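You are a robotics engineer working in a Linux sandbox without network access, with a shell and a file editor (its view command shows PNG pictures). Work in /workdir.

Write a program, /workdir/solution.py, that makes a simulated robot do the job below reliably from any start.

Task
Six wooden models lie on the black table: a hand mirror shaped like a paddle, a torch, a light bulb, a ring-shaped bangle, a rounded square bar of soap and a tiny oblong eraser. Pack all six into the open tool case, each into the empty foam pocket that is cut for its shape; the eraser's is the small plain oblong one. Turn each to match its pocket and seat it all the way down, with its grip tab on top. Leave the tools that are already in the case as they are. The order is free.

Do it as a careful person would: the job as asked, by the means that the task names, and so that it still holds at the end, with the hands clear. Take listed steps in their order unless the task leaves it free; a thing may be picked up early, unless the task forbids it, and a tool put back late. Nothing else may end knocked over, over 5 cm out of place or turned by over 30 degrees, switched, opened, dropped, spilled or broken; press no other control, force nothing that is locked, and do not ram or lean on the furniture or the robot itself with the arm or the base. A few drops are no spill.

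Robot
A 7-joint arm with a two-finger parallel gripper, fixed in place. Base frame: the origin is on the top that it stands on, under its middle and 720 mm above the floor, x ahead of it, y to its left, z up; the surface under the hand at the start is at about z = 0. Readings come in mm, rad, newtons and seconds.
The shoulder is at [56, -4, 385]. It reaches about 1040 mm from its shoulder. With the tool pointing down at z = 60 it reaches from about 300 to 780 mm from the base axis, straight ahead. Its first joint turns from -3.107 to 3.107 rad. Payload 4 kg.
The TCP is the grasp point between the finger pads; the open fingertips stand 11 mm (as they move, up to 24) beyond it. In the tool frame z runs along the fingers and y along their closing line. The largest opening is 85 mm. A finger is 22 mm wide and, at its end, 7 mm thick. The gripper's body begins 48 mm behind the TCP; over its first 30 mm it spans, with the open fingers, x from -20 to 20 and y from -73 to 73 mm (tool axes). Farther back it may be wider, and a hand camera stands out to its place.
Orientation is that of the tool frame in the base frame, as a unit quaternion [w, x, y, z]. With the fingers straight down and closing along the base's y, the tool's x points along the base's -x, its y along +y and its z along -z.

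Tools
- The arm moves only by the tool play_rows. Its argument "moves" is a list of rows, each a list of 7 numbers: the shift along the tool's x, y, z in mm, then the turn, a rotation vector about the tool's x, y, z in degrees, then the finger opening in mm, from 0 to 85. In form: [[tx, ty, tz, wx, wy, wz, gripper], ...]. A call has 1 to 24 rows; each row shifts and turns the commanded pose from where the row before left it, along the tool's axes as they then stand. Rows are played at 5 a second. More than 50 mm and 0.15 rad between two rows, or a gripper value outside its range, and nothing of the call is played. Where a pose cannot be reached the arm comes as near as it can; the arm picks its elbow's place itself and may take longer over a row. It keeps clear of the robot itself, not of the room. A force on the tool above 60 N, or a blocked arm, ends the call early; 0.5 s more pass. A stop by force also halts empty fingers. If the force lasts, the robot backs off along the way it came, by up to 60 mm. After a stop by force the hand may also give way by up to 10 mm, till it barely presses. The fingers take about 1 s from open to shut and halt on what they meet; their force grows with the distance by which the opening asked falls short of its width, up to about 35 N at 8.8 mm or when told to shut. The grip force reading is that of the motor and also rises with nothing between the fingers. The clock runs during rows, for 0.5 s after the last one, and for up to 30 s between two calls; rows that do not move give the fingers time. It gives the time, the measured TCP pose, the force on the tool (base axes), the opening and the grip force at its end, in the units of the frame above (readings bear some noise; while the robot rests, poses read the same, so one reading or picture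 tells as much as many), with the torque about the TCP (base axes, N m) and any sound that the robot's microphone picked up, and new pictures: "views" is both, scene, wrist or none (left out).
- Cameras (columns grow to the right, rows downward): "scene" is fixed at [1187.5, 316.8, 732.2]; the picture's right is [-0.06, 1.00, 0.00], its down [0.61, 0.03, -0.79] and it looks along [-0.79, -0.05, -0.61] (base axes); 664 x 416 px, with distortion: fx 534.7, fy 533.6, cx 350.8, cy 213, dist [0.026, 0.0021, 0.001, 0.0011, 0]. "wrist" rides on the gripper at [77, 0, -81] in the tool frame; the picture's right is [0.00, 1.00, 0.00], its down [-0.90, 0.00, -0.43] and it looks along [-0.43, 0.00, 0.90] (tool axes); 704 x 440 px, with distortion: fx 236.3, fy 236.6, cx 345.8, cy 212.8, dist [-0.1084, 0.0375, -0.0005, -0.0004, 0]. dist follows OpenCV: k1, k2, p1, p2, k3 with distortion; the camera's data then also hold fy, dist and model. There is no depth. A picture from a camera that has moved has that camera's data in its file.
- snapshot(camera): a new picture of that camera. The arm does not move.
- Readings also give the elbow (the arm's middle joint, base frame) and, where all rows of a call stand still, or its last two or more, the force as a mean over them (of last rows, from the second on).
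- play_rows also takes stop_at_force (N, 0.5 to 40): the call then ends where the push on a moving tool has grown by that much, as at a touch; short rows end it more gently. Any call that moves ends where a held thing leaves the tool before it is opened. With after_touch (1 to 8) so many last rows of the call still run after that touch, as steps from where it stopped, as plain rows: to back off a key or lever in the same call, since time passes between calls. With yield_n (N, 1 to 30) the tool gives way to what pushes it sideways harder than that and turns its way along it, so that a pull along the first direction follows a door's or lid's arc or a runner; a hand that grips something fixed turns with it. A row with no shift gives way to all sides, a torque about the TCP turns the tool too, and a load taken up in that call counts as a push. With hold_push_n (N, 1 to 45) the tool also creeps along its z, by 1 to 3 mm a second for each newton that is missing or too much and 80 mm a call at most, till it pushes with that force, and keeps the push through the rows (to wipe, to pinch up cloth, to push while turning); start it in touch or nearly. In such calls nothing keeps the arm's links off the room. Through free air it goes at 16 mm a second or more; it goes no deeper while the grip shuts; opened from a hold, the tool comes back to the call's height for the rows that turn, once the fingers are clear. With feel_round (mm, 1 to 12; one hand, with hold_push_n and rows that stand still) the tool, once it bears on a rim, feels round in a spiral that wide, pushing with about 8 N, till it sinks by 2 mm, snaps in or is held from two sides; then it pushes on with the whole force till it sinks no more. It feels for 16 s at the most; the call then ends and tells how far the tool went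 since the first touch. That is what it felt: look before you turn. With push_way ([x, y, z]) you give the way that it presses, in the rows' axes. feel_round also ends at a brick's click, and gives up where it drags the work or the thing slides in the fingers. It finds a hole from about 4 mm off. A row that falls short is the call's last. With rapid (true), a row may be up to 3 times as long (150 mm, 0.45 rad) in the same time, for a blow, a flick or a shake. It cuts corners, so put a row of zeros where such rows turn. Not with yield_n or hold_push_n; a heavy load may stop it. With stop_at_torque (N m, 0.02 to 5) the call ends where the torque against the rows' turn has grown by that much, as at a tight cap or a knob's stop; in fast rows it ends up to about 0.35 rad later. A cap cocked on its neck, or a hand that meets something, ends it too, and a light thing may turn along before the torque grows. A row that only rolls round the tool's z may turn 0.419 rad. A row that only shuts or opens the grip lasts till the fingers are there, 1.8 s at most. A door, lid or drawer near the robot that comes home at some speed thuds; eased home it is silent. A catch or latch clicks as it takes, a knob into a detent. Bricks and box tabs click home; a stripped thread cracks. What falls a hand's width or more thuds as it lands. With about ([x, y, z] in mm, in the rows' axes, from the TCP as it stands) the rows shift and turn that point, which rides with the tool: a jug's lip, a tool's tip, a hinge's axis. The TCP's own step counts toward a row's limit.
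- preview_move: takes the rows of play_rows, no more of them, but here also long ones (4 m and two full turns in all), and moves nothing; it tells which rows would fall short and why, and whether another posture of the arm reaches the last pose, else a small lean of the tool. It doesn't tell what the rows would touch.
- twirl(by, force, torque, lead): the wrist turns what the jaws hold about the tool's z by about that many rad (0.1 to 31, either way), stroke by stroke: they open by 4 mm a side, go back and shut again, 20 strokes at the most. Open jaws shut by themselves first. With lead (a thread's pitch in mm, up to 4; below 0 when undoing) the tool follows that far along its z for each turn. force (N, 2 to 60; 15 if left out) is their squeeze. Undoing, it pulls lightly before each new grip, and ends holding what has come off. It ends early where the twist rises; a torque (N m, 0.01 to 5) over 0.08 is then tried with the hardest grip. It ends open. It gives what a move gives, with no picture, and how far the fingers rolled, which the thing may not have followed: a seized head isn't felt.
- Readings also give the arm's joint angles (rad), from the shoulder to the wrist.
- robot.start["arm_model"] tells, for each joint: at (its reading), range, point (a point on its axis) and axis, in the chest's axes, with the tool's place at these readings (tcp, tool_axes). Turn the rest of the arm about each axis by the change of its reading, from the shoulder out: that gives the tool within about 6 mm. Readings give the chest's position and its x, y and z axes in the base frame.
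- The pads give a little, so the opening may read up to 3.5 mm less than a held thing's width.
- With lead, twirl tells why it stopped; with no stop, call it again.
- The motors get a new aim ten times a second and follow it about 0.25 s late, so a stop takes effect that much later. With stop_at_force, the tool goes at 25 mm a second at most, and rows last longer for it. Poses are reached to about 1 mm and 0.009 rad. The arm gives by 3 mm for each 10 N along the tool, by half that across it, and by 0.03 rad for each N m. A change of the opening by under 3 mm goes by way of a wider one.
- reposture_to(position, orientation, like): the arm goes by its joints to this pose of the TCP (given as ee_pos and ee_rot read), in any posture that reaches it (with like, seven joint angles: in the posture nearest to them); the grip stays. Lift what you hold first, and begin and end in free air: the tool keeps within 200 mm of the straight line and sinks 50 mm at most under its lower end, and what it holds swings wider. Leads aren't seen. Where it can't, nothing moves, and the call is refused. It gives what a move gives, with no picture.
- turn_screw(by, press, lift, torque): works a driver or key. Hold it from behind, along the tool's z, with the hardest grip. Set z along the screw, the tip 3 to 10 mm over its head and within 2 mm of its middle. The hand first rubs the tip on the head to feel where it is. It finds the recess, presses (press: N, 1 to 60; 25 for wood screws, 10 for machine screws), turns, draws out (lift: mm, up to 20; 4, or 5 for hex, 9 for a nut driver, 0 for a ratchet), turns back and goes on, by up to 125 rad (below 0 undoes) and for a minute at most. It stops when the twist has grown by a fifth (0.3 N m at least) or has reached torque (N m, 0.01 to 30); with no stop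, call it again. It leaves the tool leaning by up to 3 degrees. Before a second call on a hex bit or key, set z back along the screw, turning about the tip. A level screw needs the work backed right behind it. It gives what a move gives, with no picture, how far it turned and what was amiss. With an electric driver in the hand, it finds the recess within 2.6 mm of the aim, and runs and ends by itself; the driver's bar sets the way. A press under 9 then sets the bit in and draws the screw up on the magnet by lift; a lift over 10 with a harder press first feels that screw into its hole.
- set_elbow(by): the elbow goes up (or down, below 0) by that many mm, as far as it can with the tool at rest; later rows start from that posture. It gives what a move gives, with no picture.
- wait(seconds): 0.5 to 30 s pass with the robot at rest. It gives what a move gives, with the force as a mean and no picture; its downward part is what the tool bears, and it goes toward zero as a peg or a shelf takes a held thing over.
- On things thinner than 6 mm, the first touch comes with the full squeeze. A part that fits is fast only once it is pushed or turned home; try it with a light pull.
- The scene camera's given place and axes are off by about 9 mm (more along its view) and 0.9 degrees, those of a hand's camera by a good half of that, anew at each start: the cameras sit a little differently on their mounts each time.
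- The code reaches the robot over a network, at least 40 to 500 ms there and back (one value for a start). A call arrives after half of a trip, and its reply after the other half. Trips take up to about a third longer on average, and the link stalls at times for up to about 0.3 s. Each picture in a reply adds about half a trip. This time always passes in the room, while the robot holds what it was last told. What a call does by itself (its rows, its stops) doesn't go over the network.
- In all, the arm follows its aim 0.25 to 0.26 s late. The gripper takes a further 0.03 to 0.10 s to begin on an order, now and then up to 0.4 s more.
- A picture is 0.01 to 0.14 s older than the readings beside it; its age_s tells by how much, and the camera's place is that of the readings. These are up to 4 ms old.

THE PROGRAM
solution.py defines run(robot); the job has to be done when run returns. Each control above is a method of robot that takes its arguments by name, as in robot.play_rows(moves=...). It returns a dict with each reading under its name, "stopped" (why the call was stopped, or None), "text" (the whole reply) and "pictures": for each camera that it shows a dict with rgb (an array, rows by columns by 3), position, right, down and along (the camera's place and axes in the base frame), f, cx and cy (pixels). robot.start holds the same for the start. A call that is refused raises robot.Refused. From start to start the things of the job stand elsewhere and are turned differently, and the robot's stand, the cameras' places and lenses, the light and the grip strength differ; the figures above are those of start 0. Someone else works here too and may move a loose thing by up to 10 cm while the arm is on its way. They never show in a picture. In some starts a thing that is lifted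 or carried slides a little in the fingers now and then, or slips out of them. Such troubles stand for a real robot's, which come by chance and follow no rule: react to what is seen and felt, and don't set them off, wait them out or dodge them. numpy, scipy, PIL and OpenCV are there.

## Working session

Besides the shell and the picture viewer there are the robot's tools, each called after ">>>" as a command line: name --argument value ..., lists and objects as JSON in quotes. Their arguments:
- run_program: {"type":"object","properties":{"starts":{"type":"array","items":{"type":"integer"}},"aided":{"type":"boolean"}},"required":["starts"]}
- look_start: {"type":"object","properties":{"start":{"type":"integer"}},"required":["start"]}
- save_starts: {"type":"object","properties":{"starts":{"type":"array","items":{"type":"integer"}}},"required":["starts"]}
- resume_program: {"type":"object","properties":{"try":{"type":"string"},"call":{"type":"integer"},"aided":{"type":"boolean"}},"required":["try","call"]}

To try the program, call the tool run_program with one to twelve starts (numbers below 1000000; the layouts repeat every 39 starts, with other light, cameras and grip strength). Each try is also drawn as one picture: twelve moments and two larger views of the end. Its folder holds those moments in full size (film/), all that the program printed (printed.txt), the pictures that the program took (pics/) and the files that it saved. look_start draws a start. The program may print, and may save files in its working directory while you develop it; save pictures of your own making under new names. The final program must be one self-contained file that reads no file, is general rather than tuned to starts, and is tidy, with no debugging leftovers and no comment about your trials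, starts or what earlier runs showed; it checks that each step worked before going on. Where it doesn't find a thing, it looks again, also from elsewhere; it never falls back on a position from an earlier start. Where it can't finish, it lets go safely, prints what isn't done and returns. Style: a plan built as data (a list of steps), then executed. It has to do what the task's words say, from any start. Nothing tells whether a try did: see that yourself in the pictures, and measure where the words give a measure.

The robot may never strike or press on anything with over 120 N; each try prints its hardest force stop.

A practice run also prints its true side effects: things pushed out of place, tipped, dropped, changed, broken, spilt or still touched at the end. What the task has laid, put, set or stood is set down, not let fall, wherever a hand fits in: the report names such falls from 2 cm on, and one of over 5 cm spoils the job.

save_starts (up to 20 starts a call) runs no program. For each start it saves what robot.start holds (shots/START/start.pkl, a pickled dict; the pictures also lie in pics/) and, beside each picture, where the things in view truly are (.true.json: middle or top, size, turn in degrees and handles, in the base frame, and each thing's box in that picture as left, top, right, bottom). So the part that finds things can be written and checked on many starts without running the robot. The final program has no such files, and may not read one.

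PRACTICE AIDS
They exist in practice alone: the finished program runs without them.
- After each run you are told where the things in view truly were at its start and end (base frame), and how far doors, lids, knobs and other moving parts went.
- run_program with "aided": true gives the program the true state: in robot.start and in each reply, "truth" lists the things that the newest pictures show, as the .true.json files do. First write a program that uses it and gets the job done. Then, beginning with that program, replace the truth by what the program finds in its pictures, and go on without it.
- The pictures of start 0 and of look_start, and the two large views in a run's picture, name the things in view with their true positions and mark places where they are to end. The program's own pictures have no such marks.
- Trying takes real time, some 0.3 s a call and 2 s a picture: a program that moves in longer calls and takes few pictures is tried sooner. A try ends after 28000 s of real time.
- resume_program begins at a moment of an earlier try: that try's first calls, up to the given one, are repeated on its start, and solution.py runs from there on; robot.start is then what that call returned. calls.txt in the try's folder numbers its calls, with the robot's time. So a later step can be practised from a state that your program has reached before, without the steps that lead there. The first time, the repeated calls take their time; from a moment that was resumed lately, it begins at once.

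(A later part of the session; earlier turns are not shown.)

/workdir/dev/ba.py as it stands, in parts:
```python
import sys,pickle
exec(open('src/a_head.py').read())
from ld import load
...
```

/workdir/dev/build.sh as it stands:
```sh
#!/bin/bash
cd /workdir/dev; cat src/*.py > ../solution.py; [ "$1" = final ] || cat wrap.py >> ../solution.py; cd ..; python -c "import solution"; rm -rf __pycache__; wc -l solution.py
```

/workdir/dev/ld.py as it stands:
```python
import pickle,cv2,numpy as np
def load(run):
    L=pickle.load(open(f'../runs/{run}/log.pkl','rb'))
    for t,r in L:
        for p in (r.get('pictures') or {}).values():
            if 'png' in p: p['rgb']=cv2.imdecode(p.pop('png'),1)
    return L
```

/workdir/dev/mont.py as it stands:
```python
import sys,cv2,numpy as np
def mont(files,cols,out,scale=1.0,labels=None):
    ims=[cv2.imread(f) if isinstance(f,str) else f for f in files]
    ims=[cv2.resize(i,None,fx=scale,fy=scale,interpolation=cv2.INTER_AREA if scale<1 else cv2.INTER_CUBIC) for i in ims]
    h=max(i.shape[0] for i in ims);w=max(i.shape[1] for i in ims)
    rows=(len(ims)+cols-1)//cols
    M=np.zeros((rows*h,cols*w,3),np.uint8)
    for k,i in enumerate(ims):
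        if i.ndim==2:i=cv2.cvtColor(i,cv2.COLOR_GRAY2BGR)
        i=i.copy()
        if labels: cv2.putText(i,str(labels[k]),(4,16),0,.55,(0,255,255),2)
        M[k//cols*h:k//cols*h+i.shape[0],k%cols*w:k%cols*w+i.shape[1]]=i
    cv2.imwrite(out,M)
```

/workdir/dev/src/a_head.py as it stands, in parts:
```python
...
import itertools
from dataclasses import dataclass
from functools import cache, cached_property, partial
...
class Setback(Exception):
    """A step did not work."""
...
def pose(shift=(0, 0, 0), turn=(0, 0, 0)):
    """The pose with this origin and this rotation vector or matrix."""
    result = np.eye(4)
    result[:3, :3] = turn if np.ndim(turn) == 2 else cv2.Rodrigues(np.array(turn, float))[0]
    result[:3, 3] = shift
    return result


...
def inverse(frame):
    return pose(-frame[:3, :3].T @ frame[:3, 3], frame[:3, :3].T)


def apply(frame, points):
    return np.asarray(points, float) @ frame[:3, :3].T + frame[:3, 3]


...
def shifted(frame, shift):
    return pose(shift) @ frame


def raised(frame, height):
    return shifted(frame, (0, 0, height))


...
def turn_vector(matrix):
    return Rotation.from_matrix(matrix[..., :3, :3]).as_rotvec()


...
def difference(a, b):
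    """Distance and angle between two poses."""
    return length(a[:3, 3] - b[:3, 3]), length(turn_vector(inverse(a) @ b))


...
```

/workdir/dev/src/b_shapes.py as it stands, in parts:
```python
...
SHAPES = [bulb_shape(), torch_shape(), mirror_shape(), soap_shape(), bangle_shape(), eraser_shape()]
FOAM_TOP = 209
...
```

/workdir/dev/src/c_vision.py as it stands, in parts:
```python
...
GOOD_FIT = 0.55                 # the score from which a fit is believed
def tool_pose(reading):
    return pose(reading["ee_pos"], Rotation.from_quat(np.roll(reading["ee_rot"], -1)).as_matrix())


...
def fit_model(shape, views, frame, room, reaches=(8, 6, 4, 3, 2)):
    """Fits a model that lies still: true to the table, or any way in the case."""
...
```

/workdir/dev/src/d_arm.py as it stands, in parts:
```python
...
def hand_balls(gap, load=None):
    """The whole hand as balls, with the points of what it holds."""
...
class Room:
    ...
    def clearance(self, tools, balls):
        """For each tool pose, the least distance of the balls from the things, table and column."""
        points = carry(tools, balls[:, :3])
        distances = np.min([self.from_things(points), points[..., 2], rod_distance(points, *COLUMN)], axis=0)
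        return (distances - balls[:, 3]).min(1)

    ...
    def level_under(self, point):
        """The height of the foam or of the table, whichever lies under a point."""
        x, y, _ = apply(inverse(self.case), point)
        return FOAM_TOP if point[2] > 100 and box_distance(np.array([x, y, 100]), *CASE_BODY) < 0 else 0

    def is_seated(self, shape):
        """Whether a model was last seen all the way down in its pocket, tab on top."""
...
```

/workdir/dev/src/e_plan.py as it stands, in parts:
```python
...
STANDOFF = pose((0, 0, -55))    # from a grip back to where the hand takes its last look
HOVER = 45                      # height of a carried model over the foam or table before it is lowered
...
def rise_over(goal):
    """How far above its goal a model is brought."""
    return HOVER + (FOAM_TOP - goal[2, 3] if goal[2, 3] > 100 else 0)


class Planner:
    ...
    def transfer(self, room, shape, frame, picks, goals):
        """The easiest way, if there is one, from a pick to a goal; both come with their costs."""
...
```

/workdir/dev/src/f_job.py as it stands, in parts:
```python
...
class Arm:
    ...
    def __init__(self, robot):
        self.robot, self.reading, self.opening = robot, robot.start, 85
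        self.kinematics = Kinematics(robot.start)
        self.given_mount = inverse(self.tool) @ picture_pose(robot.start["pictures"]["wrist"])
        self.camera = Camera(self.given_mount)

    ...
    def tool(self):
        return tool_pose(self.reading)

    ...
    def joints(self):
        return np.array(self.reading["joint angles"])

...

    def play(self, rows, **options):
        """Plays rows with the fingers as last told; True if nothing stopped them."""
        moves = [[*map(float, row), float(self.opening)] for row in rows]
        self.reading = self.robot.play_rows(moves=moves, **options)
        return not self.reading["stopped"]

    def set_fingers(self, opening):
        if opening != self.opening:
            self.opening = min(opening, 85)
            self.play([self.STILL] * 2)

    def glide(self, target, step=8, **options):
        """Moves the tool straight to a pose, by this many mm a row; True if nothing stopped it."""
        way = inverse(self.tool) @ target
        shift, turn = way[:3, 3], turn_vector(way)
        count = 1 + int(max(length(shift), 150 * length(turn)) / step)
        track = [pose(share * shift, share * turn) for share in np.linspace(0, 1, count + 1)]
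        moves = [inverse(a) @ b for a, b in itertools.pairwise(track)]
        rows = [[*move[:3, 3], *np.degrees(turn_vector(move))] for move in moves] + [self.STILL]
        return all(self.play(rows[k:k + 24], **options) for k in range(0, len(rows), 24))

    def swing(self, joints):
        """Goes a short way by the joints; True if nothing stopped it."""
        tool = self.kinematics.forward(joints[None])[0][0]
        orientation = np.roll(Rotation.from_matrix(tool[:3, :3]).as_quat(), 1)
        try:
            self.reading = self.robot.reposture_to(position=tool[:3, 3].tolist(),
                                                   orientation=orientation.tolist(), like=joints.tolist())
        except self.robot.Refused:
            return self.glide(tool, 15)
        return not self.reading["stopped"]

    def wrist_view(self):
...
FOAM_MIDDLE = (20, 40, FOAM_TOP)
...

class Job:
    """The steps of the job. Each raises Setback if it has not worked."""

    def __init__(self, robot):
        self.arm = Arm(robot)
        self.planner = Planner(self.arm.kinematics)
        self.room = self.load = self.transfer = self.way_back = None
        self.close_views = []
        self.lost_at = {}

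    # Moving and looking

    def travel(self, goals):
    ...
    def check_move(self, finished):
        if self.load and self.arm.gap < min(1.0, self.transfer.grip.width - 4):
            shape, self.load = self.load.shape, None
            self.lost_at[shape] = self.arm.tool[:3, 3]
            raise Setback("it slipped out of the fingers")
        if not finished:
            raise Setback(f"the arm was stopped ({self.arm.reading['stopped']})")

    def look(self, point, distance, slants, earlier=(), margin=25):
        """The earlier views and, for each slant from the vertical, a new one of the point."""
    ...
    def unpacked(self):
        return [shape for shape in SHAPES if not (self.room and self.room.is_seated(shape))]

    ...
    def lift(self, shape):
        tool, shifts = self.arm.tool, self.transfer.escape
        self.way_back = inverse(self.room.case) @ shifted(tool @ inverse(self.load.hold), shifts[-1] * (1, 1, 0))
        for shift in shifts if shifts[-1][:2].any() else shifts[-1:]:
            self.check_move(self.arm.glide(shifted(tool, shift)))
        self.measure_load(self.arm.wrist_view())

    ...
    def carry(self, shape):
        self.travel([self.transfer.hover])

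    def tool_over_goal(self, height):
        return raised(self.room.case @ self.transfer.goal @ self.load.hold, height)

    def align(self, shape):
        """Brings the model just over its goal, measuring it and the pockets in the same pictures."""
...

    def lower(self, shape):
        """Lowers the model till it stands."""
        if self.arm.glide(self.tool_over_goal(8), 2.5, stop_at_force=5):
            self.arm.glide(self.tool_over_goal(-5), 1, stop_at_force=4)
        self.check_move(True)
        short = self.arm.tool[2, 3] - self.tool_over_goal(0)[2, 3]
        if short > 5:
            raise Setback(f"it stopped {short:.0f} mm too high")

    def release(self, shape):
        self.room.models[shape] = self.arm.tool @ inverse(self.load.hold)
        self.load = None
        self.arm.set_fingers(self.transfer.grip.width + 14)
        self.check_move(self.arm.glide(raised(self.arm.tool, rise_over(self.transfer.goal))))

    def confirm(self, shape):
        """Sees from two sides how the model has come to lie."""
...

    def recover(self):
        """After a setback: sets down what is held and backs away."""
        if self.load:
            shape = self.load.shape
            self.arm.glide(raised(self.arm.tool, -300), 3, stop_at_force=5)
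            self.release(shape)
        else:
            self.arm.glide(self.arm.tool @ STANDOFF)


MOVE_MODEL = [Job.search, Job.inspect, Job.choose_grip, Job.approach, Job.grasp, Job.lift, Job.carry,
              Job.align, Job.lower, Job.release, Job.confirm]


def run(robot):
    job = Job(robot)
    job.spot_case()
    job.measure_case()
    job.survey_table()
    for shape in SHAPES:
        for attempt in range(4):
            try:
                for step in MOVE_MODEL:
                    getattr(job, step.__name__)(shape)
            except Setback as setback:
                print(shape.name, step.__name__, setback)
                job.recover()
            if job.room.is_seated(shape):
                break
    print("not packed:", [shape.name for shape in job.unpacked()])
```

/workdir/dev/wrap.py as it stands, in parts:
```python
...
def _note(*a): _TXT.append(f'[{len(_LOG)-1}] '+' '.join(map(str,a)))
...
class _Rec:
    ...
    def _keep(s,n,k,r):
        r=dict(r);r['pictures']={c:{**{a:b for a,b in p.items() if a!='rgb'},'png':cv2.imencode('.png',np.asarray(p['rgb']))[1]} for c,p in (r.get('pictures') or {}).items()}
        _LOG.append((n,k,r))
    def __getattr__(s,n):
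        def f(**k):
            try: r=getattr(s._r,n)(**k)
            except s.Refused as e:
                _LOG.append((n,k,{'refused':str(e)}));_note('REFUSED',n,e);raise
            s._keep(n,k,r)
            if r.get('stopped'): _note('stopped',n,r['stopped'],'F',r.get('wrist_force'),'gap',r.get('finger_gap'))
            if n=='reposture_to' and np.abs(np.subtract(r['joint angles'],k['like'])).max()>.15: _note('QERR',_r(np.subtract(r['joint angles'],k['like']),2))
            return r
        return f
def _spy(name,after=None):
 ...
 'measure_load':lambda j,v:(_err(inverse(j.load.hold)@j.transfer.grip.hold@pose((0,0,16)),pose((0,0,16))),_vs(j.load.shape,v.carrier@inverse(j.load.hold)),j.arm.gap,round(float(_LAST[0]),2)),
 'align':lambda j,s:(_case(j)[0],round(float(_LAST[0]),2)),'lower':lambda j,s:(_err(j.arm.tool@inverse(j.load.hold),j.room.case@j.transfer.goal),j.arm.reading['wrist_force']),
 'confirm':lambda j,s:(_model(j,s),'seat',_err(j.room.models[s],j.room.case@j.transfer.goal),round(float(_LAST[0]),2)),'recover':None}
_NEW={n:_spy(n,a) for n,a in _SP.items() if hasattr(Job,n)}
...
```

```bash
cd /workdir; cut -c1-210 runs/005_start0/notes.txt
```

```text
[1] spot_case  t=0 cpu=1.8 ([21.2, 6.6, -0.3, 0.2, -0.2, -1.3], 'mount', [0.0, 0.0, 0.0, 0.0, 0.0, 0.0])
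[14] measure_case  t=34 cpu=0.8 ([-0.2, 0.4, -1.0, 0.0, 0.0, 0.2], 'mount', [-1.0, 3.5, -6.7, -0.3, 0.2, 0.2])
[29] survey_table  t=70 cpu=10.4 []
[36] inspect bulb t=99 cpu=2.6 est-true [-0.3, 0.2, 0.7] yaw 0.3 tilt 2.7/2 true [288.0, 346.0, 38.0] z [-1.0, 78.0]
[36] choose_grip bulb t=99 cpu=0.5 w=8 lean=-5 twist=0.0 esc=[0.0, 0.0, 45.0] goal=[71.0, 79.0, 165.0] ready=[1.3, 0.7, 0.0, 1.9, 0.5, 0.7, 0.7] hover=[0.0, 0.4, 0.0, 1.6, -0.3, 0.9, -2.1]
[39] approach bulb t=108 cpu=0.1 est-true [-0.4, 0.1, 0.6] yaw 0.3 tilt 2.8/2 true [288.0, 346.0, 38.0] z [-1.0, 78.0]
[41] grasp bulb t=113 cpu=0.0 (6.8, 34.9, [0.0, 0.5, 0.5])
[43] measure_load  t=116 cpu=0.0 ([1.2, 0.0, 1.7, -0.0, -0.7, -0.3], 'est-true [0.2, -0.2, -1.1] yaw 0.5 tilt 3.1/3 true [286.0, 347.0, 83.0] z [43.0, 122.0]', 6.8, 0.94)
[49] measure_load  t=131 cpu=0.0 ([1.6, 0.0, 0.9, 0.0, -0.5, -0.3], 'est-true [-0.1, -0.5, -0.7] yaw 0.6 tilt 0.4/1 true [570.0, 79.0, 290.0] z [250.0, 329.0]', 6.8, 0.95)
[51] measure_load  t=135 cpu=0.0 ([1.6, 0.0, 0.9, 0.0, -0.7, -0.3], 'est-true [-0.5, -0.1, -0.1] yaw 0.6 tilt 0.3/2 true [572.0, 80.0, 252.0] z [212.0, 292.0]', 6.8, 0.95)
[52] align bulb t=136 cpu=0.2 ([0.5, 0.3, -0.9, 0.0, 0.0, 0.2], 0.73)
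[54] stopped play_rows stopped in row 13: the force on the tool changed by as much as was asked; the commanded pose now lies on the row's line, as far along as the tool got F [0.8, 0.0, 0.4] gap 6.8
[54] lower bulb t=144 cpu=0.0 ([-2.4, 1.1, 1.2, -0.4, 0.3, 0.1], [0.8, 0.0, 0.4])
[62] confirm bulb t=164 cpu=0.2 ('est-true [-0.5, 0.7, -0.4] yaw -0.1 tilt 2.4/2 true [574.0, 78.0, 203.0] z [163.0, 242.0]', 'seat', [-1.5, 0.6, 0.6, -2.2, 0.9, -0.2], 0.79)
[68] inspect torch t=176 cpu=2.4 est-true [-0.6, -0.0, -0.1] yaw -0.1 tilt 0.7/0 true [599.0, 609.0, 29.0] z [0.0, 58.0]
[68] choose_grip torch t=176 cpu=0.4 w=50 lean=25 twist=0.0 esc=[0.0, 0.0, 45.0] goal=[142.0, 156.0, 173.0] ready=[0.8, 1.3, 0.3, 0.5, -0.8, 1.2, 1.4] hover=[0.5, 1.1, 0.4, 0.5, 0.1, 1.8, -1.9]
[73] approach torch t=190 cpu=0.1 est-true [-0.5, 0.1, -0.3] yaw -0.2 tilt 1.0/0 true [599.0, 609.0, 29.0] z [0.0, 58.0]
[75] grasp torch t=195 cpu=0.0 (50.1, 34.3, [-0.4, -0.2, 1.1])
[77] measure_load  t=199 cpu=0.0 ([-2.0, -0.1, -0.4, 0.0, 0.9, -0.1], 'est-true [0.1, -0.3, -1.4] yaw 0.0 tilt 0.2/0 true [599.0, 608.0, 76.0] z [46.0, 105.0]', 50.1, 0.97)
[83] measure_load  t=215 cpu=0.0 ([-1.7, -0.3, -0.8, -0.1, 1.3, -0.2], 'est-true [0.5, 0.4, -0.8] yaw 0.4 tilt 1.4/1 true [642.0, 157.0, 283.0] z [253.0, 312.0]', 50.1, 0.86)
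[85] measure_load  t=219 cpu=0.0 ([-1.5, -0.5, -0.9, -0.2, 1.1, -0.2], 'est-true [0.5, -0.4, 0.0] yaw 0.2 tilt 0.4/1 true [643.0, 157.0, 243.0] z [214.0, 273.0]', 50.1, 0.86)
[86] align torch t=220 cpu=0.1 ([0.4, -0.0, -0.4, 0.0, 0.1, 0.1], 0.9)
[88] stopped play_rows stopped in row 14: the force on the tool changed by as much as was asked; the commanded pose now lies on the row's line, as far along as the tool got F [-1.1, 0.4, 0.5] gap 50.1
[88] lower torch t=228 cpu=0.0 ([-0.1, -0.7, -0.5, 0.1, -0.3, 0.1], [-1.1, 0.4, 0.5])
[96] confirm torch t=246 cpu=0.2 ('est-true [-0.3, 0.5, -0.3] yaw 0.3 tilt 0.6/0 true [642.0, 156.0, 201.0] z [172.0, 230.0]', 'seat', [0.8, -1.1, -0.7, -0.6, -0.2, 0.2], 0.8)
[104] inspect mirror t=266 cpu=1.5 est-true [-0.0, -0.4, -0.5] yaw 0.2 tilt 0.0/0 true [505.0, 382.0, 18.0] z [0.0, 36.0]
[104] choose_grip mirror t=266 cpu=0.5 w=7 lean=-0 twist=0.0 esc=[0.0, 0.0, 45.0] goal=[-6.0, -97.0, 189.0] ready=[0.7, 1.1, -0.0, 1.1, -0.0, 1.0, -0.4] hover=[-0.2, 0.5, 0.0, 1.5, 0.0, 1.1, 0.2]
[109] approach mirror t=281 cpu=0.2 est-true [0.0, -0.5, -0.9] yaw 0.2 tilt 0.1/0 true [505.0, 382.0, 18.0] z [0.0, 36.0]
[111] grasp mirror t=287 cpu=0.0 (6.7, 35.3, [-0.5, 0.7, -0.6])
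[113] measure_load  t=290 cpu=0.0 ([1.8, -0.0, 1.7, -0.0, 0.0, -0.3], 'est-true [0.4, 0.5, -2.3] yaw 0.4 tilt 0.4/0 true [506.0, 381.0, 62.0] z [44.0, 80.0]', 6.7, 0.86)
[117] measure_load  t=299 cpu=0.0 ([1.7, -0.3, 2.2, 0.4, 0.6, -0.1], 'est-true [0.9, 0.3, -3.0] yaw 0.0 tilt 0.8/0 true [496.0, -97.0, 272.0] z [253.0, 290.0]', 6.7, 0.88)
[119] measure_load  t=303 cpu=0.0 ([1.7, -0.1, 2.2, 0.4, 0.5, -0.3], 'est-true [0.8, -0.4, -3.2] yaw 0.7 tilt 0.5/1 true [493.0, -98.0, 235.0] z [214.0, 255.0]', 6.7, 0.89)
[120] align mirror t=304 cpu=0.2 ([-0.8, -0.2, -0.9, -0.0, 0.0, 0.2], 0.86)
[122] stopped play_rows stopped in row 15: the force on the tool changed by as much as was asked; the commanded pose now lies on the row's line, as far along as the tool got F [0.0, 0.6, -0.6] gap 6.7
[122] lower mirror t=311 cpu=0.0 ([1.3, -0.8, -2.6, 0.3, -0.3, -0.0], [0.0, 0.6, -0.6])
[130] confirm mirror t=329 cpu=0.2 ('est-true [1.2, -0.1, -1.6] yaw 0.3 tilt 0.5/0 true [494.0, -98.0, 207.0] z [189.0, 225.0]', 'seat', [1.4, -0.9, -0.8, 0.4, 0.3, 0.1], 0.89)
[137] inspect soap t=346 cpu=1.6 est-true [-0.3, -0.3, -0.7] yaw 0.1 tilt 0.0/0 true [381.0, 700.0, 20.0] z [0.0, 39.0]
[137] choose_grip soap t=346 cpu=0.3 w=35 lean=15 twist=0.0 esc=[0.0, 0.0, 45.0] goal=[80.0, -1.0, 185.0] ready=[1.2, 1.2, -0.0, 0.8, 0.0, 0.8, -0.1] hover=[0.2, 0.6, 0.0, 1.4, 0.3, 1.2, -1.8]
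[141] approach soap t=355 cpu=0.1 est-true [-0.1, -0.1, -1.0] yaw 0.1 tilt 0.1/0 true [381.0, 700.0, 20.0] z [0.0, 39.0]
[143] grasp soap t=361 cpu=0.0 (36.0, 33.8, [-0.2, -0.6, 0.3])
[145] measure_load  t=364 cpu=0.0 ([-1.1, 0.0, 2.7, 0.0, 0.6, -0.0], 'est-true [-0.8, -1.0, -2.1] yaw 0.1 tilt 0.4/0 true [382.0, 700.0, 64.0] z [44.0, 83.0]', 36.0, 0.81)
[149] measure_load  t=374 cpu=0.0 ([-0.4, -0.2, 1.7, 0.2, 1.2, -0.0], 'est-true [0.0, -0.3, -0.2] yaw 0.5 tilt 1.4/0 true [580.0, -1.0, 271.0] z [252.0, 291.0]', 36.0, 0.72)
[151] measure_load  t=378 cpu=0.0 ([-0.3, -0.1, 1.5, 0.1, 0.8, -0.1], 'est-true [-0.1, 0.2, -0.2] yaw 0.1 tilt 0.6/1 true [579.0, 0.0, 233.0] z [213.0, 254.0]', 36.0, 0.82)
[152] align soap t=379 cpu=0.2 ([-0.2, 0.0, -0.7, -0.0, 0.1, 0.2], 0.85)
[154] stopped play_rows stopped in row 13: the force on the tool changed by as much as was asked; the commanded pose now lies on the row's line, as far along as the tool got F [-0.5, 0.4, 0.7] gap 36.0
[154] lower soap t=386 cpu=0.0 ([-0.1, 1.6, -0.1, -0.1, 0.1, -0.1], [-0.5, 0.4, 0.7])
[162] confirm soap t=404 cpu=0.2 ('est-true [0.0, -0.2, 0.1] yaw 0.1 tilt 0.6/0 true [580.0, -2.0, 204.0] z [185.0, 224.0]', 'seat', [-0.1, 1.4, 0.4, -0.3, 0.7, -0.0], 0.88)
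[168] inspect bangle t=417 cpu=2.4 est-true [0.6, -0.5, 0.8] yaw 1.1 tilt 0.1/0 true [144.0, 363.0, 16.0] z [0.0, 32.0]
[168] choose_grip bangle t=417 cpu=0.5 w=7 lean=5 twist=0.0 esc=[0.0, 0.0, 45.0] goal=[-14.0, -2.0, 191.0] ready=[1.4, 0.7, -0.0, 2.0, 0.2, 0.5, -2.3] hover=[0.0, 0.5, 0.0, 1.6, 0.1, 1.1, -2.1]
[176] approach bangle t=441 cpu=0.3 est-true [0.6, -0.3, 1.0] yaw 0.6 tilt 0.1/0 true [144.0, 363.0, 16.0] z [0.0, 32.0]
[178] grasp bangle t=446 cpu=0.0 (7.4, 35.0, [-0.3, 0.7, 1.0])
[180] measure_load  t=450 cpu=0.0 ([1.2, 0.2, 3.7, 0.7, -4.2, -0.9], 'est-true [-1.0, 0.4, -3.0] yaw 0.7 tilt 3.9/0 true [146.0, 361.0, 60.0] z [44.0, 76.0]', 6.9, 0.85)
[184] measure_load  t=459 cpu=0.0 ([1.3, -0.1, 2.0, 0.2, -2.4, -1.4], 'est-true [0.4, 0.0, -0.9] yaw 1.7 tilt 2.2/0 true [485.0, -4.0, 268.0] z [252.0, 285.0]', 6.9, 0.8)
[186] measure_load  t=463 cpu=0.1 ([1.2, -0.3, 1.7, -0.2, -2.6, -1.7], 'est-true [0.8, -0.3, -0.8] yaw 1.5 tilt 0.5/2 true [486.0, -1.0, 232.0] z [215.0, 249.0]', 6.9, 0.77)
[187] align bangle t=465 cpu=0.2 ([-0.2, 0.2, -0.7, -0.0, 0.1, 0.2], 0.77)
[189] stopped play_rows stopped in row 12: the force on the tool changed by as much as was asked; the commanded pose now lies on the row's line, as far along as the tool got F [-0.7, -0.7, 1.0] gap 6.9
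[189] lower bangle t=471 cpu=0.0 ([0.2, -0.7, 0.1, 0.1, -0.1, 0.2], [-0.7, -0.7, 1.0])
[197] confirm bangle t=488 cpu=0.3 ('est-true [-0.1, 0.5, -0.4] yaw 0.7 tilt 0.7/0 true [487.0, -3.0, 207.0] z [191.0, 223.0]', 'seat', [0.2, -0.8, 0.2, -0.2, -0.8, 0.4], 0.77)
[205] inspect eraser t=507 cpu=1.7 est-true [-0.1, 0.3, -1.1] yaw 1.4 tilt 0.0/0 true [319.0, 531.0, 16.0] z [0.0, 31.0]
[205] choose_grip eraser t=507 cpu=0.5 w=5 lean=-5 twist=0.0 esc=[0.0, 0.0, 45.0] goal=[-96.0, -47.0, 193.0] ready=[1.1, 1.0, -0.0, 1.2, -0.1, 0.9, -1.1] hover=[-0.1, 0.3, 0.0, 1.9, 0.0, 1.0, 0.1]
[212] approach eraser t=528 cpu=0.2 est-true [-0.2, 0.2, -1.3] yaw 1.3 tilt 0.1/0 true [319.0, 531.0, 16.0] z [0.0, 31.0]
[214] grasp eraser t=533 cpu=0.0 (4.8, 31.9, [-0.2, -0.3, -0.1])
[216] measure_load  t=537 cpu=0.0 ([-0.5, -0.4, 2.2, 0.0, -6.4, 0.2], 'est-true [-0.9, 1.1, -2.0] yaw 0.2 tilt 6.4/0 true [318.0, 530.0, 60.0] z [44.0, 76.0]', 4.8, 0.82)
[220] measure_load  t=545 cpu=0.0 ([-0.2, -0.4, 1.1, 0.1, -4.6, 0.1], 'est-true [0.1, -0.1, -1.2] yaw -0.1 tilt 4.8/0 true [403.0, -47.0, 269.0] z [253.0, 284.0]', 4.8, 0.79)
[222] measure_load  t=549 cpu=0.0 ([0.2, -0.4, 0.0, 0.1, -5.2, -0.1], 'est-true [-0.3, 0.1, 0.3] yaw 0.5 tilt 0.7/5 true [405.0, -46.0, 231.0] z [215.0, 248.0]', 4.8, 0.82)
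[223] align eraser t=550 cpu=0.2 ([-0.4, 0.5, -0.8, -0.1, 0.1, 0.2], 0.92)
[225] stopped play_rows stopped in row 10: the force on the tool changed by as much as was asked; the commanded pose now lies on the row's line, as far along as the tool got F [0.0, 0.2, 0.5] gap 4.8
[225] lower eraser t=556 cpu=0.0 ([0.6, 0.3, 1.3, 0.0, 0.0, 0.3], [0.0, 0.2, 0.5])
[233] confirm eraser t=572 cpu=0.2 ('est-true [-0.0, 0.6, 0.2] yaw 0.3 tilt 1.5/0 true [405.0, -48.0, 208.0] z [193.0, 224.0]', 'seat', [-0.8, 0.3, 0.3, -1.6, -0.3, 0.1], 0.76)
```

View /workdir/runs/005_start0/film.png

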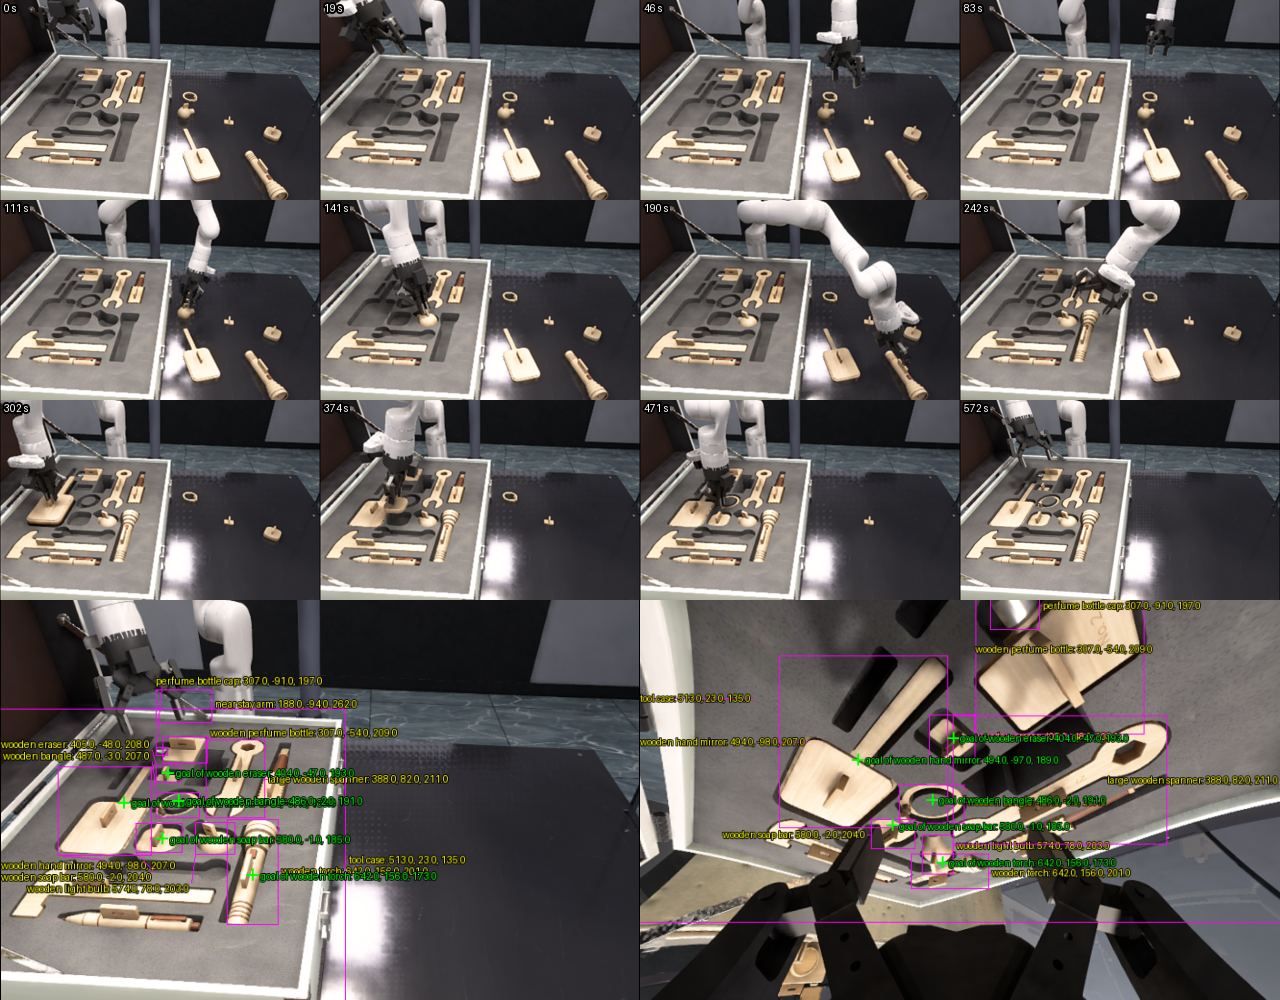

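```bash
cd /workdir/dev; export OMP_NUM_THREADS=1 OPENBLAS_NUM_THREADS=1
cat > rp.py <<'EOF'
from lib import *
import lib,re
S={s.name:s for s in SHAPES}
NAMES={'mirror':'wooden hand mirror','torch':'wooden torch','soap':'wooden soap bar','eraser':'wooden eraser','bulb':'wooden light bulb','bangle':'wooden bangle'}
def log(run):
    L=pickle.load(open(f'../runs/{run}/log.pkl','rb'))
    for _,_,r in L:
        for p in (r.get('pictures') or {}).values(): p['rgb']=cv2.imdecode(p.pop('png'),1)
    return L
def notes(run): return [(int(m[1]),m[2]) for l in open(f'../runs/{run}/notes.txt') if (m:=re.match(r'\[(\d+)\] (.*)',l))]
EOF
cat > t7.py <<'EOF'
from rp import *
import sys
L=log(sys.argv[1]);aim=tool_pose(L[0][2])
for i,(n,k,r) in enumerate(L):
    if 'ee_pos' not in r: continue
    if n=='reposture_to': aim=tool_pose(dict(ee_pos=k['position'],ee_rot=k['orientation']))
    a0=aim
    if n=='play_rows':
        for m in k['moves']: aim=aim@pose(m[:3],np.radians(m[3:6]))
    T=tool_pose(r)
    if int(sys.argv[2])<=i<=int(sys.argv[3]): print(i,n[:4],len(k.get('moves',[])),'move',(aim-a0)[:3,3].round(1),'err',(T-aim)[:3,3].round(1),np.degrees(turn_vector(T@inverse(aim))),'F',r['wrist_force'],bool(r['stopped']))
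    if r['stopped']: aim=T
print(L[54][2]['text'])
EOF
python t7.py 005_start0 37 57;python t7.py 005_start0 116 125 | head -9; python t7.py 005_start0 148 156 | head -8
cat > t8.py <<'EOF'
from rp import *
L=log('005_start0')
mont([L[i][2]['pictures']['wrist']['rgb'][60:400,140:560,::-1] for i in (43,77,113,145,180,216)],3,'m1.png',1.5)
EOF
python t8.py
```

```text
37 play 2 move [0. 0. 0.] err [0.2 0.5 0.1] [ 0.23  0.12 -0.1 ] F [0.8, 0.1, 0.6] False
38 repo 0 move [0. 0. 0.] err [-0.4  0.1 -0.4] [-0.17 -0.04  0.07] F [0.1, 0.2, -0.4] False
39 play 1 move [0. 0. 0.] err [-0.3  0.2 -0.6] [-0.18 -0.06  0.02] F [-0.6, -0.7, -0.4] False
40 play 12 move [ 14.3 -11.7 -51.4] err [ 0.4 -1.4  0.2] [-0.17  0.    0.09] F [0.9, -0.4, 0.4] False
41 play 2 move [0. 0. 0.] err [ 0.4 -1.1  0.5] [-0.17  0.    0.09] F [0.0, 0.5, 0.5] False
42 play 7 move [-0.  -0.1 45. ] err [-1.5  0.6 -0.1] [-0.17  0.    0.09] F [0.3, 0.0, -0.2] False
43 play 1 move [0. 0. 0.] err [-1.5  0.6 -0.3] [-0.17  0.    0.09] F [0.5, -0.8, -0.7] False
44 repo 0 move [0. 0. 0.] err [ 0.6  0.1 -0.1] [-0.14 -0.24  0.06] F [0.3, -0.2, -1.2] False
45 repo 0 move [0. 0. 0.] err [0.6 0.3 0.3] [-0.23  0.16  0.11] F [-0.7, 0.2, -1.4] False
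46 repo 0 move [0. 0. 0.] err [ 0.2  0.  -0.2] [-0.13  0.14  0.17] F [0.2, -0.7, -1.2] False
47 repo 0 move [0. 0. 0.] err [-0.1 -0.6  0.7] [ 0.17 -0.2   0.07] F [-0.4, 0.5, -0.4] False
48 repo 0 move [0. 0. 0.] err [-0.1 -0.3 -0.2] [0.03 0.15 0.1 ] F [-0.5, 0.4, -0.2] False
49 play 1 move [0. 0. 0.] err [ 0.  -0.1 -0.3] [-0.02  0.23  0.26] F [0.0, 0.3, -0.8] False
50 play 9 move [  1.7   1.1 -37.4] err [-0.2  0.5 -0.5] [-0.13 -0.08 -0.17] F [-0.6, 0.4, -1.3] False
51 play 1 move [0. 0. 0.] err [-0.1  0.5 -0.3] [-0.13 -0.08 -0.17] F [0.8, -0.7, -1.3] False
52 play 2 move [ 0.2 -0.6  0.1] err [-0.   0.3 -0.6] [-0.32  0.03 -0.23] F [-0.1, -1.6, -0.8] False
53 play 18 move [ -0.1   0.4 -41.7] err [-0.4 -0.3  0.4] [-0.5   0.14 -0.29] F [-0.4, 0.7, -0.8] False
54 play 16 move [  0.4   0.5 -14.1] err [2.1 0.1 6.6] [-0.07  0.28 -0.23] F [0.8, 0.0, 0.4] True
55 play 2 move [0. 0. 0.] err [-1.1 -0.2 -0.1] [-0.1  -0.05 -0.02] F [-0.4, 0.1, 0.2] False
56 play 13 move [ 0.1 -0.2 89. ] err [-1.7  0.9  1.2] [-0.1  -0.05 -0.02] F [-0.1, 0.0, 0.1] False
57 play 2 move [0. 0. 0.] err [-1.7  1.1  1.2] [-0.1  -0.05 -0.02] F [-0.9, -0.7, -0.5] False
time_s: 144.5
ee_pos: [575.0, 81.1, 249.2]
ee_rot: [0.137, -0.432, 0.888, 0.072]
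wrist_force: [0.8, 0.0, 0.4]
ft_torque: [0.03, -0.01, -0.02]
finger_gap: 6.8
finger_force: 35.2
joint angles: [0.014, 0.543, 0.009, 1.724, -0.387, 0.723, -1.97]
elbow: [277.2, -3.9, 747.2]
joints allow a turn about the tool's z of: [1.571, -6.283]
chest position: [-0.1, -0.0, 384.7]
chest axes: [[1.0, 0.0, 0.0], [0.0, 1.0, 0.0], [0.0, 0.0, 1.0]]
stopped in row 13: the force on the tool changed by as much as was asked; the commanded pose now lies on the row's line, as far along as the tool got
116 repo 0 move [0. 0. 0.] err [ 0.2 -0.3 -0.3] [ 0.22 -0.07 -0.25] F [0.3, -0.4, -1.5] False
117 play 1 move [0. 0. 0.] err [ 0.2 -0.1  0.1] [ 0.22 -0.18 -0.25] F [-0.1, -0.1, -2.0] False
118 play 9 move [ -2.6  -0.  -37.1] err [ 0.2 -0.9 -0.9] [0.24 0.24 0.01] F [0.3, 0.0, -1.5] False
119 play 1 move [0. 0. 0.] err [ 0.2 -0.9 -0.8] [0.24 0.12 0.01] F [0.5, -0.2, -2.0] False
120 play 2 move [-0.3  1.   0.7] err [ 0.5 -0.9 -0.7] [-0.11  0.06 -0.03] F [0.0, -0.3, -1.7] False
121 play 9 move [ -0.3   0.  -18.1] err [-0.3  0.4 -0.8] [ 0.   -0.01 -0.08] F [-0.2, -0.3, -1.1] False
122 play 15 move [  0.7  -1.3 -13. ] err [ 0.8 -0.8  1.9] [ 0.34 -0.3  -0.12] F [0.0, 0.6, -0.6] True
123 play 2 move [0. 0. 0.] err [ 0.1  0.  -0.1] [-0.11 -0.11  0.  ] F [-0.1, 0.4, -0.2] False
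124 play 10 move [ 0.1 -0.1 65. ] err [1.9 1.1 0. ] [-0.11 -0.11  0.  ] F [-0.8, 0.4, 0.4] False
148 repo 0 move [0. 0. 0.] err [ 0.2 -0.   0. ] [-0.16 -0.05  0.28] F [0.5, 0.8, -0.2] False
149 play 1 move [0. 0. 0.] err [ 0.4  0.1 -0.1] [-0.16 -0.05  0.28] F [0.1, -0.4, -1.8] False
150 play 9 move [  0.2  -0.2 -37. ] err [-0.7  0.8 -0.8] [-0.03 -0.17  0.22] F [-0.3, -0.3, -0.3] False
151 play 1 move [0. 0. 0.] err [-0.7  0.8 -1. ] [-0.03 -0.17  0.22] F [-0.4, 0.3, -1.0] False
152 play 2 move [ 1.2 -0.6  0.8] err [-0.7  0.6 -1.2] [ 0.02 -0.23  0.13] F [0.3, 0.4, -0.2] False
153 play 10 move [ -0.    0.2 -21.8] err [-0.1  0.4  1.9] [ 0.08 -0.3   0.04] F [-0.5, 0.2, -0.3] False
154 play 18 move [ -0.6   0.2 -16.1] err [ 0.1 -1.2  6.8] [ 0.13 -0.36 -0.05] F [-0.5, 0.4, 0.7] True
155 play 2 move [0. 0. 0.] err [ 0.   0.  -0.1] [0. 0. 0.] F [-0.3, -0.8, -0.5] False
```

View /workdir/dev/m1.png

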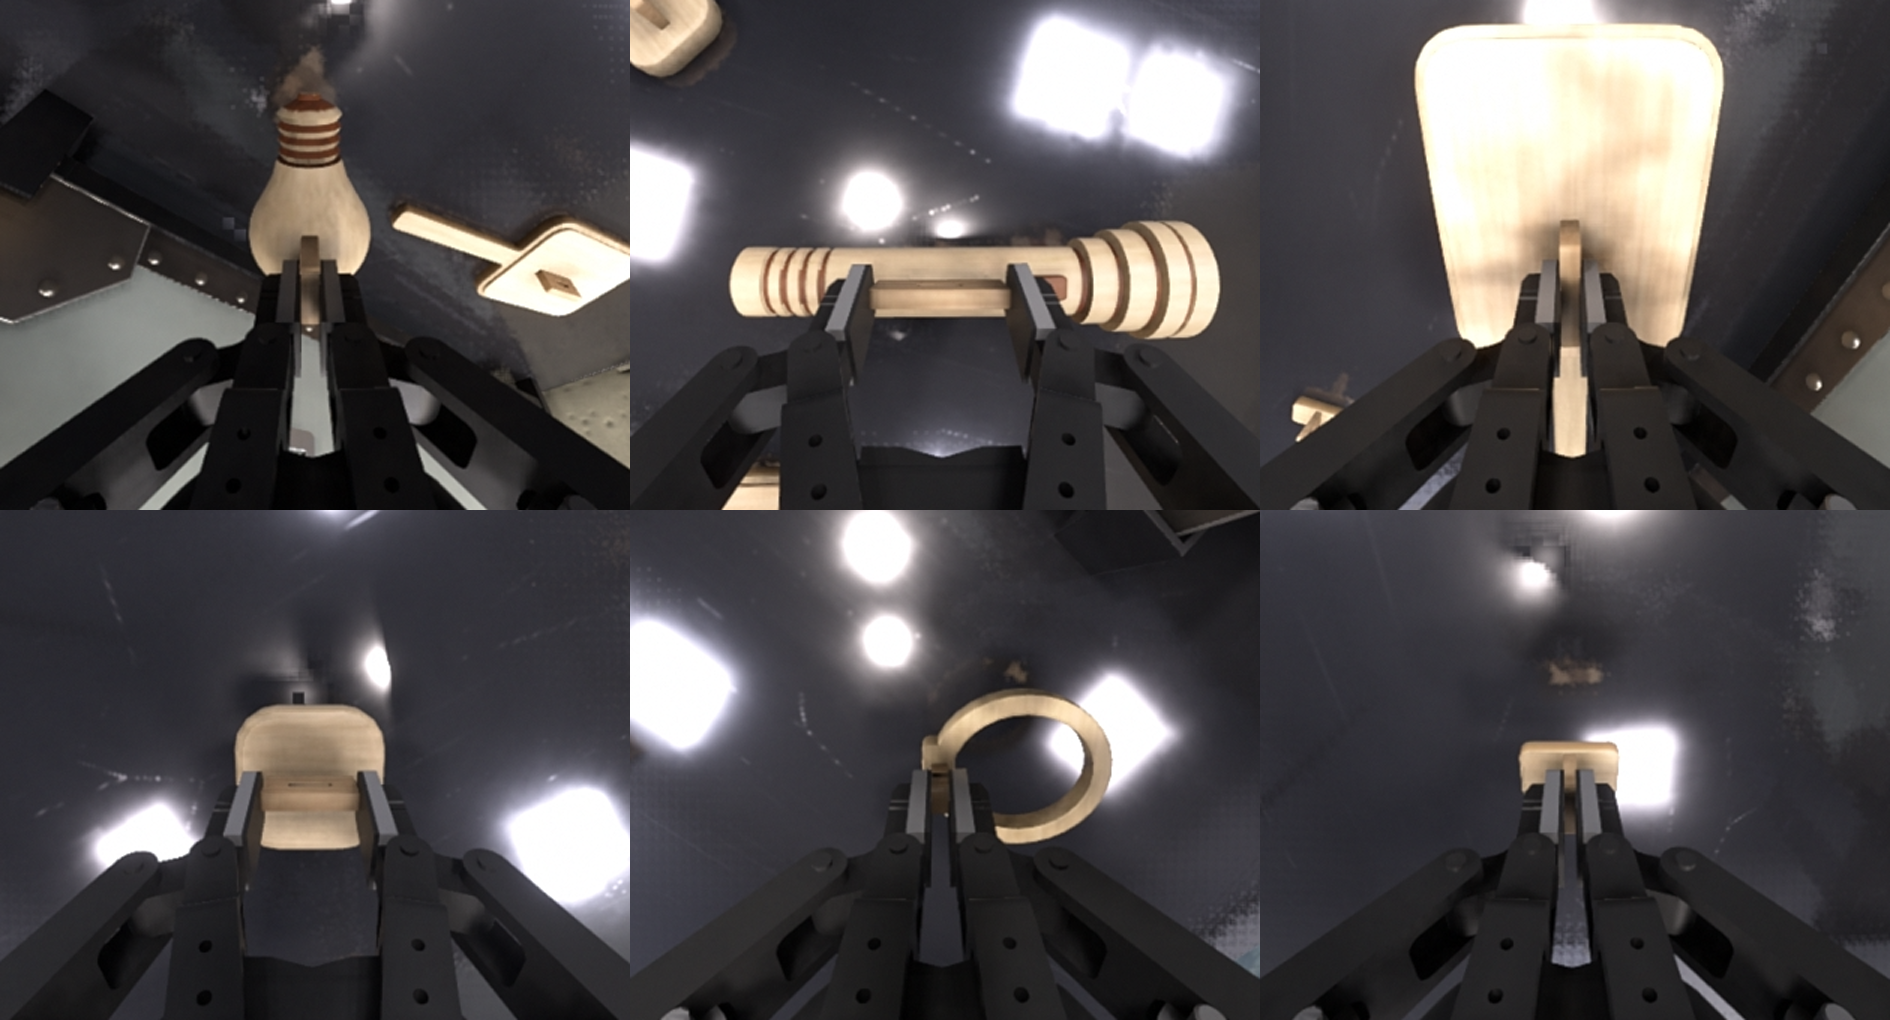

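```bash
cd /workdir/dev; export OMP_NUM_THREADS=1 OPENBLAS_NUM_THREADS=1
python - <<'EOF'
p='src/f_job.py';s=open(p).read()
s=s.replace('''        self.robot, self.reading, self.opening = robot, robot.start, 85
''','''        self.robot, self.reading = robot, robot.start
        self.aim, self.opening = self.tool, 85      # what the tool and the fingers were last told
''')
s=s.replace('''        self.reading = self.robot.play_rows(moves=moves, **options)
        return not self.reading["stopped"]
''','''        return self.note(self.robot.play_rows(moves=moves, **options))
''')
s=s.replace('''    def play(self, rows, **options):''','''    def note(self, reading):
        self.reading = reading
        if reading["stopped"]:
            self.aim = self.tool
        return not reading["stopped"]

    def play(self, rows, **options):''')
s=s.replace('''        way = inverse(self.tool) @ target
''','''        way, self.aim = inverse(self.aim) @ target, target
''')
s=s.replace('''            self.reading = self.robot.reposture_to(position=tool[:3, 3].tolist(),
                                                   orientation=orientation.tolist(), like=joints.tolist())
        except self.robot.Refused:
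            return self.glide(tool, 15)
        return not self.reading["stopped"]
''','''            reading = self.robot.reposture_to(position=tool[:3, 3].tolist(), orientation=orientation.tolist(),
                                              like=joints.tolist())
        except self.robot.Refused:
            return self.glide(tool, 15)
        self.aim = tool
        return self.note(reading)
''')
s=s.replace('''        self.way_back = inverse(self.room.case) @ shifted(tool @ inverse(self.load.hold), shifts[-1] * (1, 1, 0))
        for shift in shifts if shifts[-1][:2].any() else shifts[-1:]:
            self.check_move(self.arm.glide(shifted(tool, shift)))
''','''        self.way_back = None
        for shift in shifts if shifts[-1][:2].any() else shifts[-1:]:
            self.check_move(self.arm.glide(shifted(tool, shift)))
        below = inverse(self.room.case) @ raised(self.arm.tool, -HOVER) @ inverse(self.load.hold)
        self.way_back = replace(self.transfer, goal=below, hover=self.arm.joints)
''')
a=s.index('    def lower(self');b=s.index('    def release(self')
s=s[:a]+'''    def lower(self, nudge=(0, 0)):
        """Lowers the model till it stands; True if that is all the way down."""
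        seated = shifted(self.tool_over_goal(0), self.room.case[:3, :2] @ nudge)
        if any(nudge):
            self.arm.glide(raised(seated, self.arm.aim[2, 3] - seated[2, 3]))
        if self.arm.glide(raised(seated, 8), 2, stop_at_force=5):
            self.arm.glide(raised(seated, -7), 1, stop_at_force=5)
        self.check_move(True)
        return self.arm.tool[2, 3] - seated[2, 3] < 5

    def set_down(self, shape):
        for nudge in NUDGES:
            self.align(shape)
            if self.lower(nudge):
                return
            above = self.tool_over_goal(rise_over(self.transfer.goal) - HOVER + 12)
            self.check_move(self.arm.glide(raised(self.arm.aim, max(above[2, 3] - self.arm.aim[2, 3], 5))))
        raise Setback("it does not go all the way down")

'''+s[b:]
s=s.replace('''

class Job:''','''NUDGES = [(0, 0), (0, 0), (1.5, 0), (-1.5, 0), (0, 1.5), (0, -1.5)]


class Job:''')
a=s.index('    def recover(self')
s=s[:a]+'''    def recover(self):
        """After a setback: sets down what is held, if possible where it came from, and backs away."""
        if self.load and self.way_back:
            self.transfer, self.way_back = self.way_back, None
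            with suppress(Setback):
                self.check_move(self.arm.glide(raised(self.arm.aim, 30), stop_at_force=10))
                self.carry(self.load.shape)
        if self.load:
            drop = self.arm.tool[2, 3] - self.room.level_under(self.arm.tool[:3, 3])
            self.arm.glide(raised(self.arm.aim, -drop), 2, stop_at_force=5)
            self.release(self.load.shape)
        elif self.room and self.room.clearance(self.arm.tool[None], hand_balls(85))[0] < 10:
            ways_out = np.array([self.arm.aim @ STANDOFF, raised(self.arm.aim, 55), self.arm.aim])
            self.arm.glide(ways_out[self.room.clearance(ways_out, hand_balls(85)).argmax()], stop_at_force=10)

    # Finishing

    def review(self):
        """Looks over the case; a model that is not as it was left counts as unpacked again."""
        self.arm.set_fingers(85)
        views = self.look(apply(self.room.case, FOAM_MIDDLE), 300, [0.15, 0.45])
        for shape in set(SHAPES) - set(self.unpacked()):
            fit = fit_model(shape, views, self.room.models[shape], self.room)
            if fit.score < GOOD_FIT or np.greater(difference(fit.frame, self.room.models[shape]), (6, 0.15)).any():
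                with suppress(Setback):
                    self.confirm(shape)

    def withdraw(self):
        self.look(apply(self.room.case, (0, 200, FOAM_TOP)), 380, [0.2], margin=60)


# ---------------------------------------------------------------------------------- the plan

@dataclass
class Task:
    name: str
    steps: list
    shape: Shape = None         # the model that the steps pack
    attempts: int = 3
    essential: bool = False     # nothing can follow if it fails


MOVE_MODEL = [Job.search, Job.inspect, Job.choose_grip, Job.approach, Job.grasp, Job.lift, Job.carry,
              Job.set_down, Job.release, Job.confirm]
PACKING = [Task(f"pack the {shape.name}", MOVE_MODEL, shape, attempts=5) for shape in SHAPES]
PLAN = [
    Task("find the case", [Job.spot_case, Job.measure_case], essential=True),
    Task("survey the table", [Job.survey_table]),
    *PACKING,
    Task("check the case", [Job.review]),
    *PACKING,                   # whatever is still not in its pocket
    Task("withdraw", [Job.withdraw]),
]


def perform(job, task):
    """Goes through a task's steps, afresh after each setback; True once it is done."""
    subject = [task.shape] if task.shape else []
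    for _ in range(task.attempts):
        if task.shape and job.room.is_seated(task.shape):
            return True
        try:
            for step in task.steps:
                step(job, *subject)
            if not task.shape:
                return True
        except (Setback, job.arm.robot.Refused) as setback:
            print(f"{task.name}: {setback}")
            with suppress(Setback, job.arm.robot.Refused):
                job.recover()
    return False


def run(robot):
    job = Job(robot)
    for task in PLAN:
        if not perform(job, task) and task.essential:
            break
    left = [shape.name for shape in job.unpacked()]
    print(f"Not packed: {', '.join(left)}." if left else "All six models are in their pockets.")
'''
open(p,'w').write(s)
p='src/a_head.py';s=open(p).read()
s=s.replace('from dataclasses import dataclass','from contextlib import suppress\nfrom dataclasses import dataclass, replace')
open(p,'w').write(s)
s=open('wrap.py').read()
s=s.replace("'lower':lambda j,s:","'lower':lambda j,*s:").replace("if r.get('stopped'): _note('stopped',n,r['stopped'],","if r.get('stopped'): _note('stopped',n,'touch' if 'as much as was asked' in r['stopped'] else r['stopped'],").replace("'recover':None","'recover':None,'review':None,'search':None")
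s=s.replace("            s._keep(n,k,r)\n","            s._keep(n,k,r)\n            for l in r['text'].split('\\n'):\n                if 'sound' in l or 'heard' in l: _note('SOUND',l)\n")
open('wrap.py','w').write(s)
EOF
./build.sh
```

```text
1590 solution.py
```

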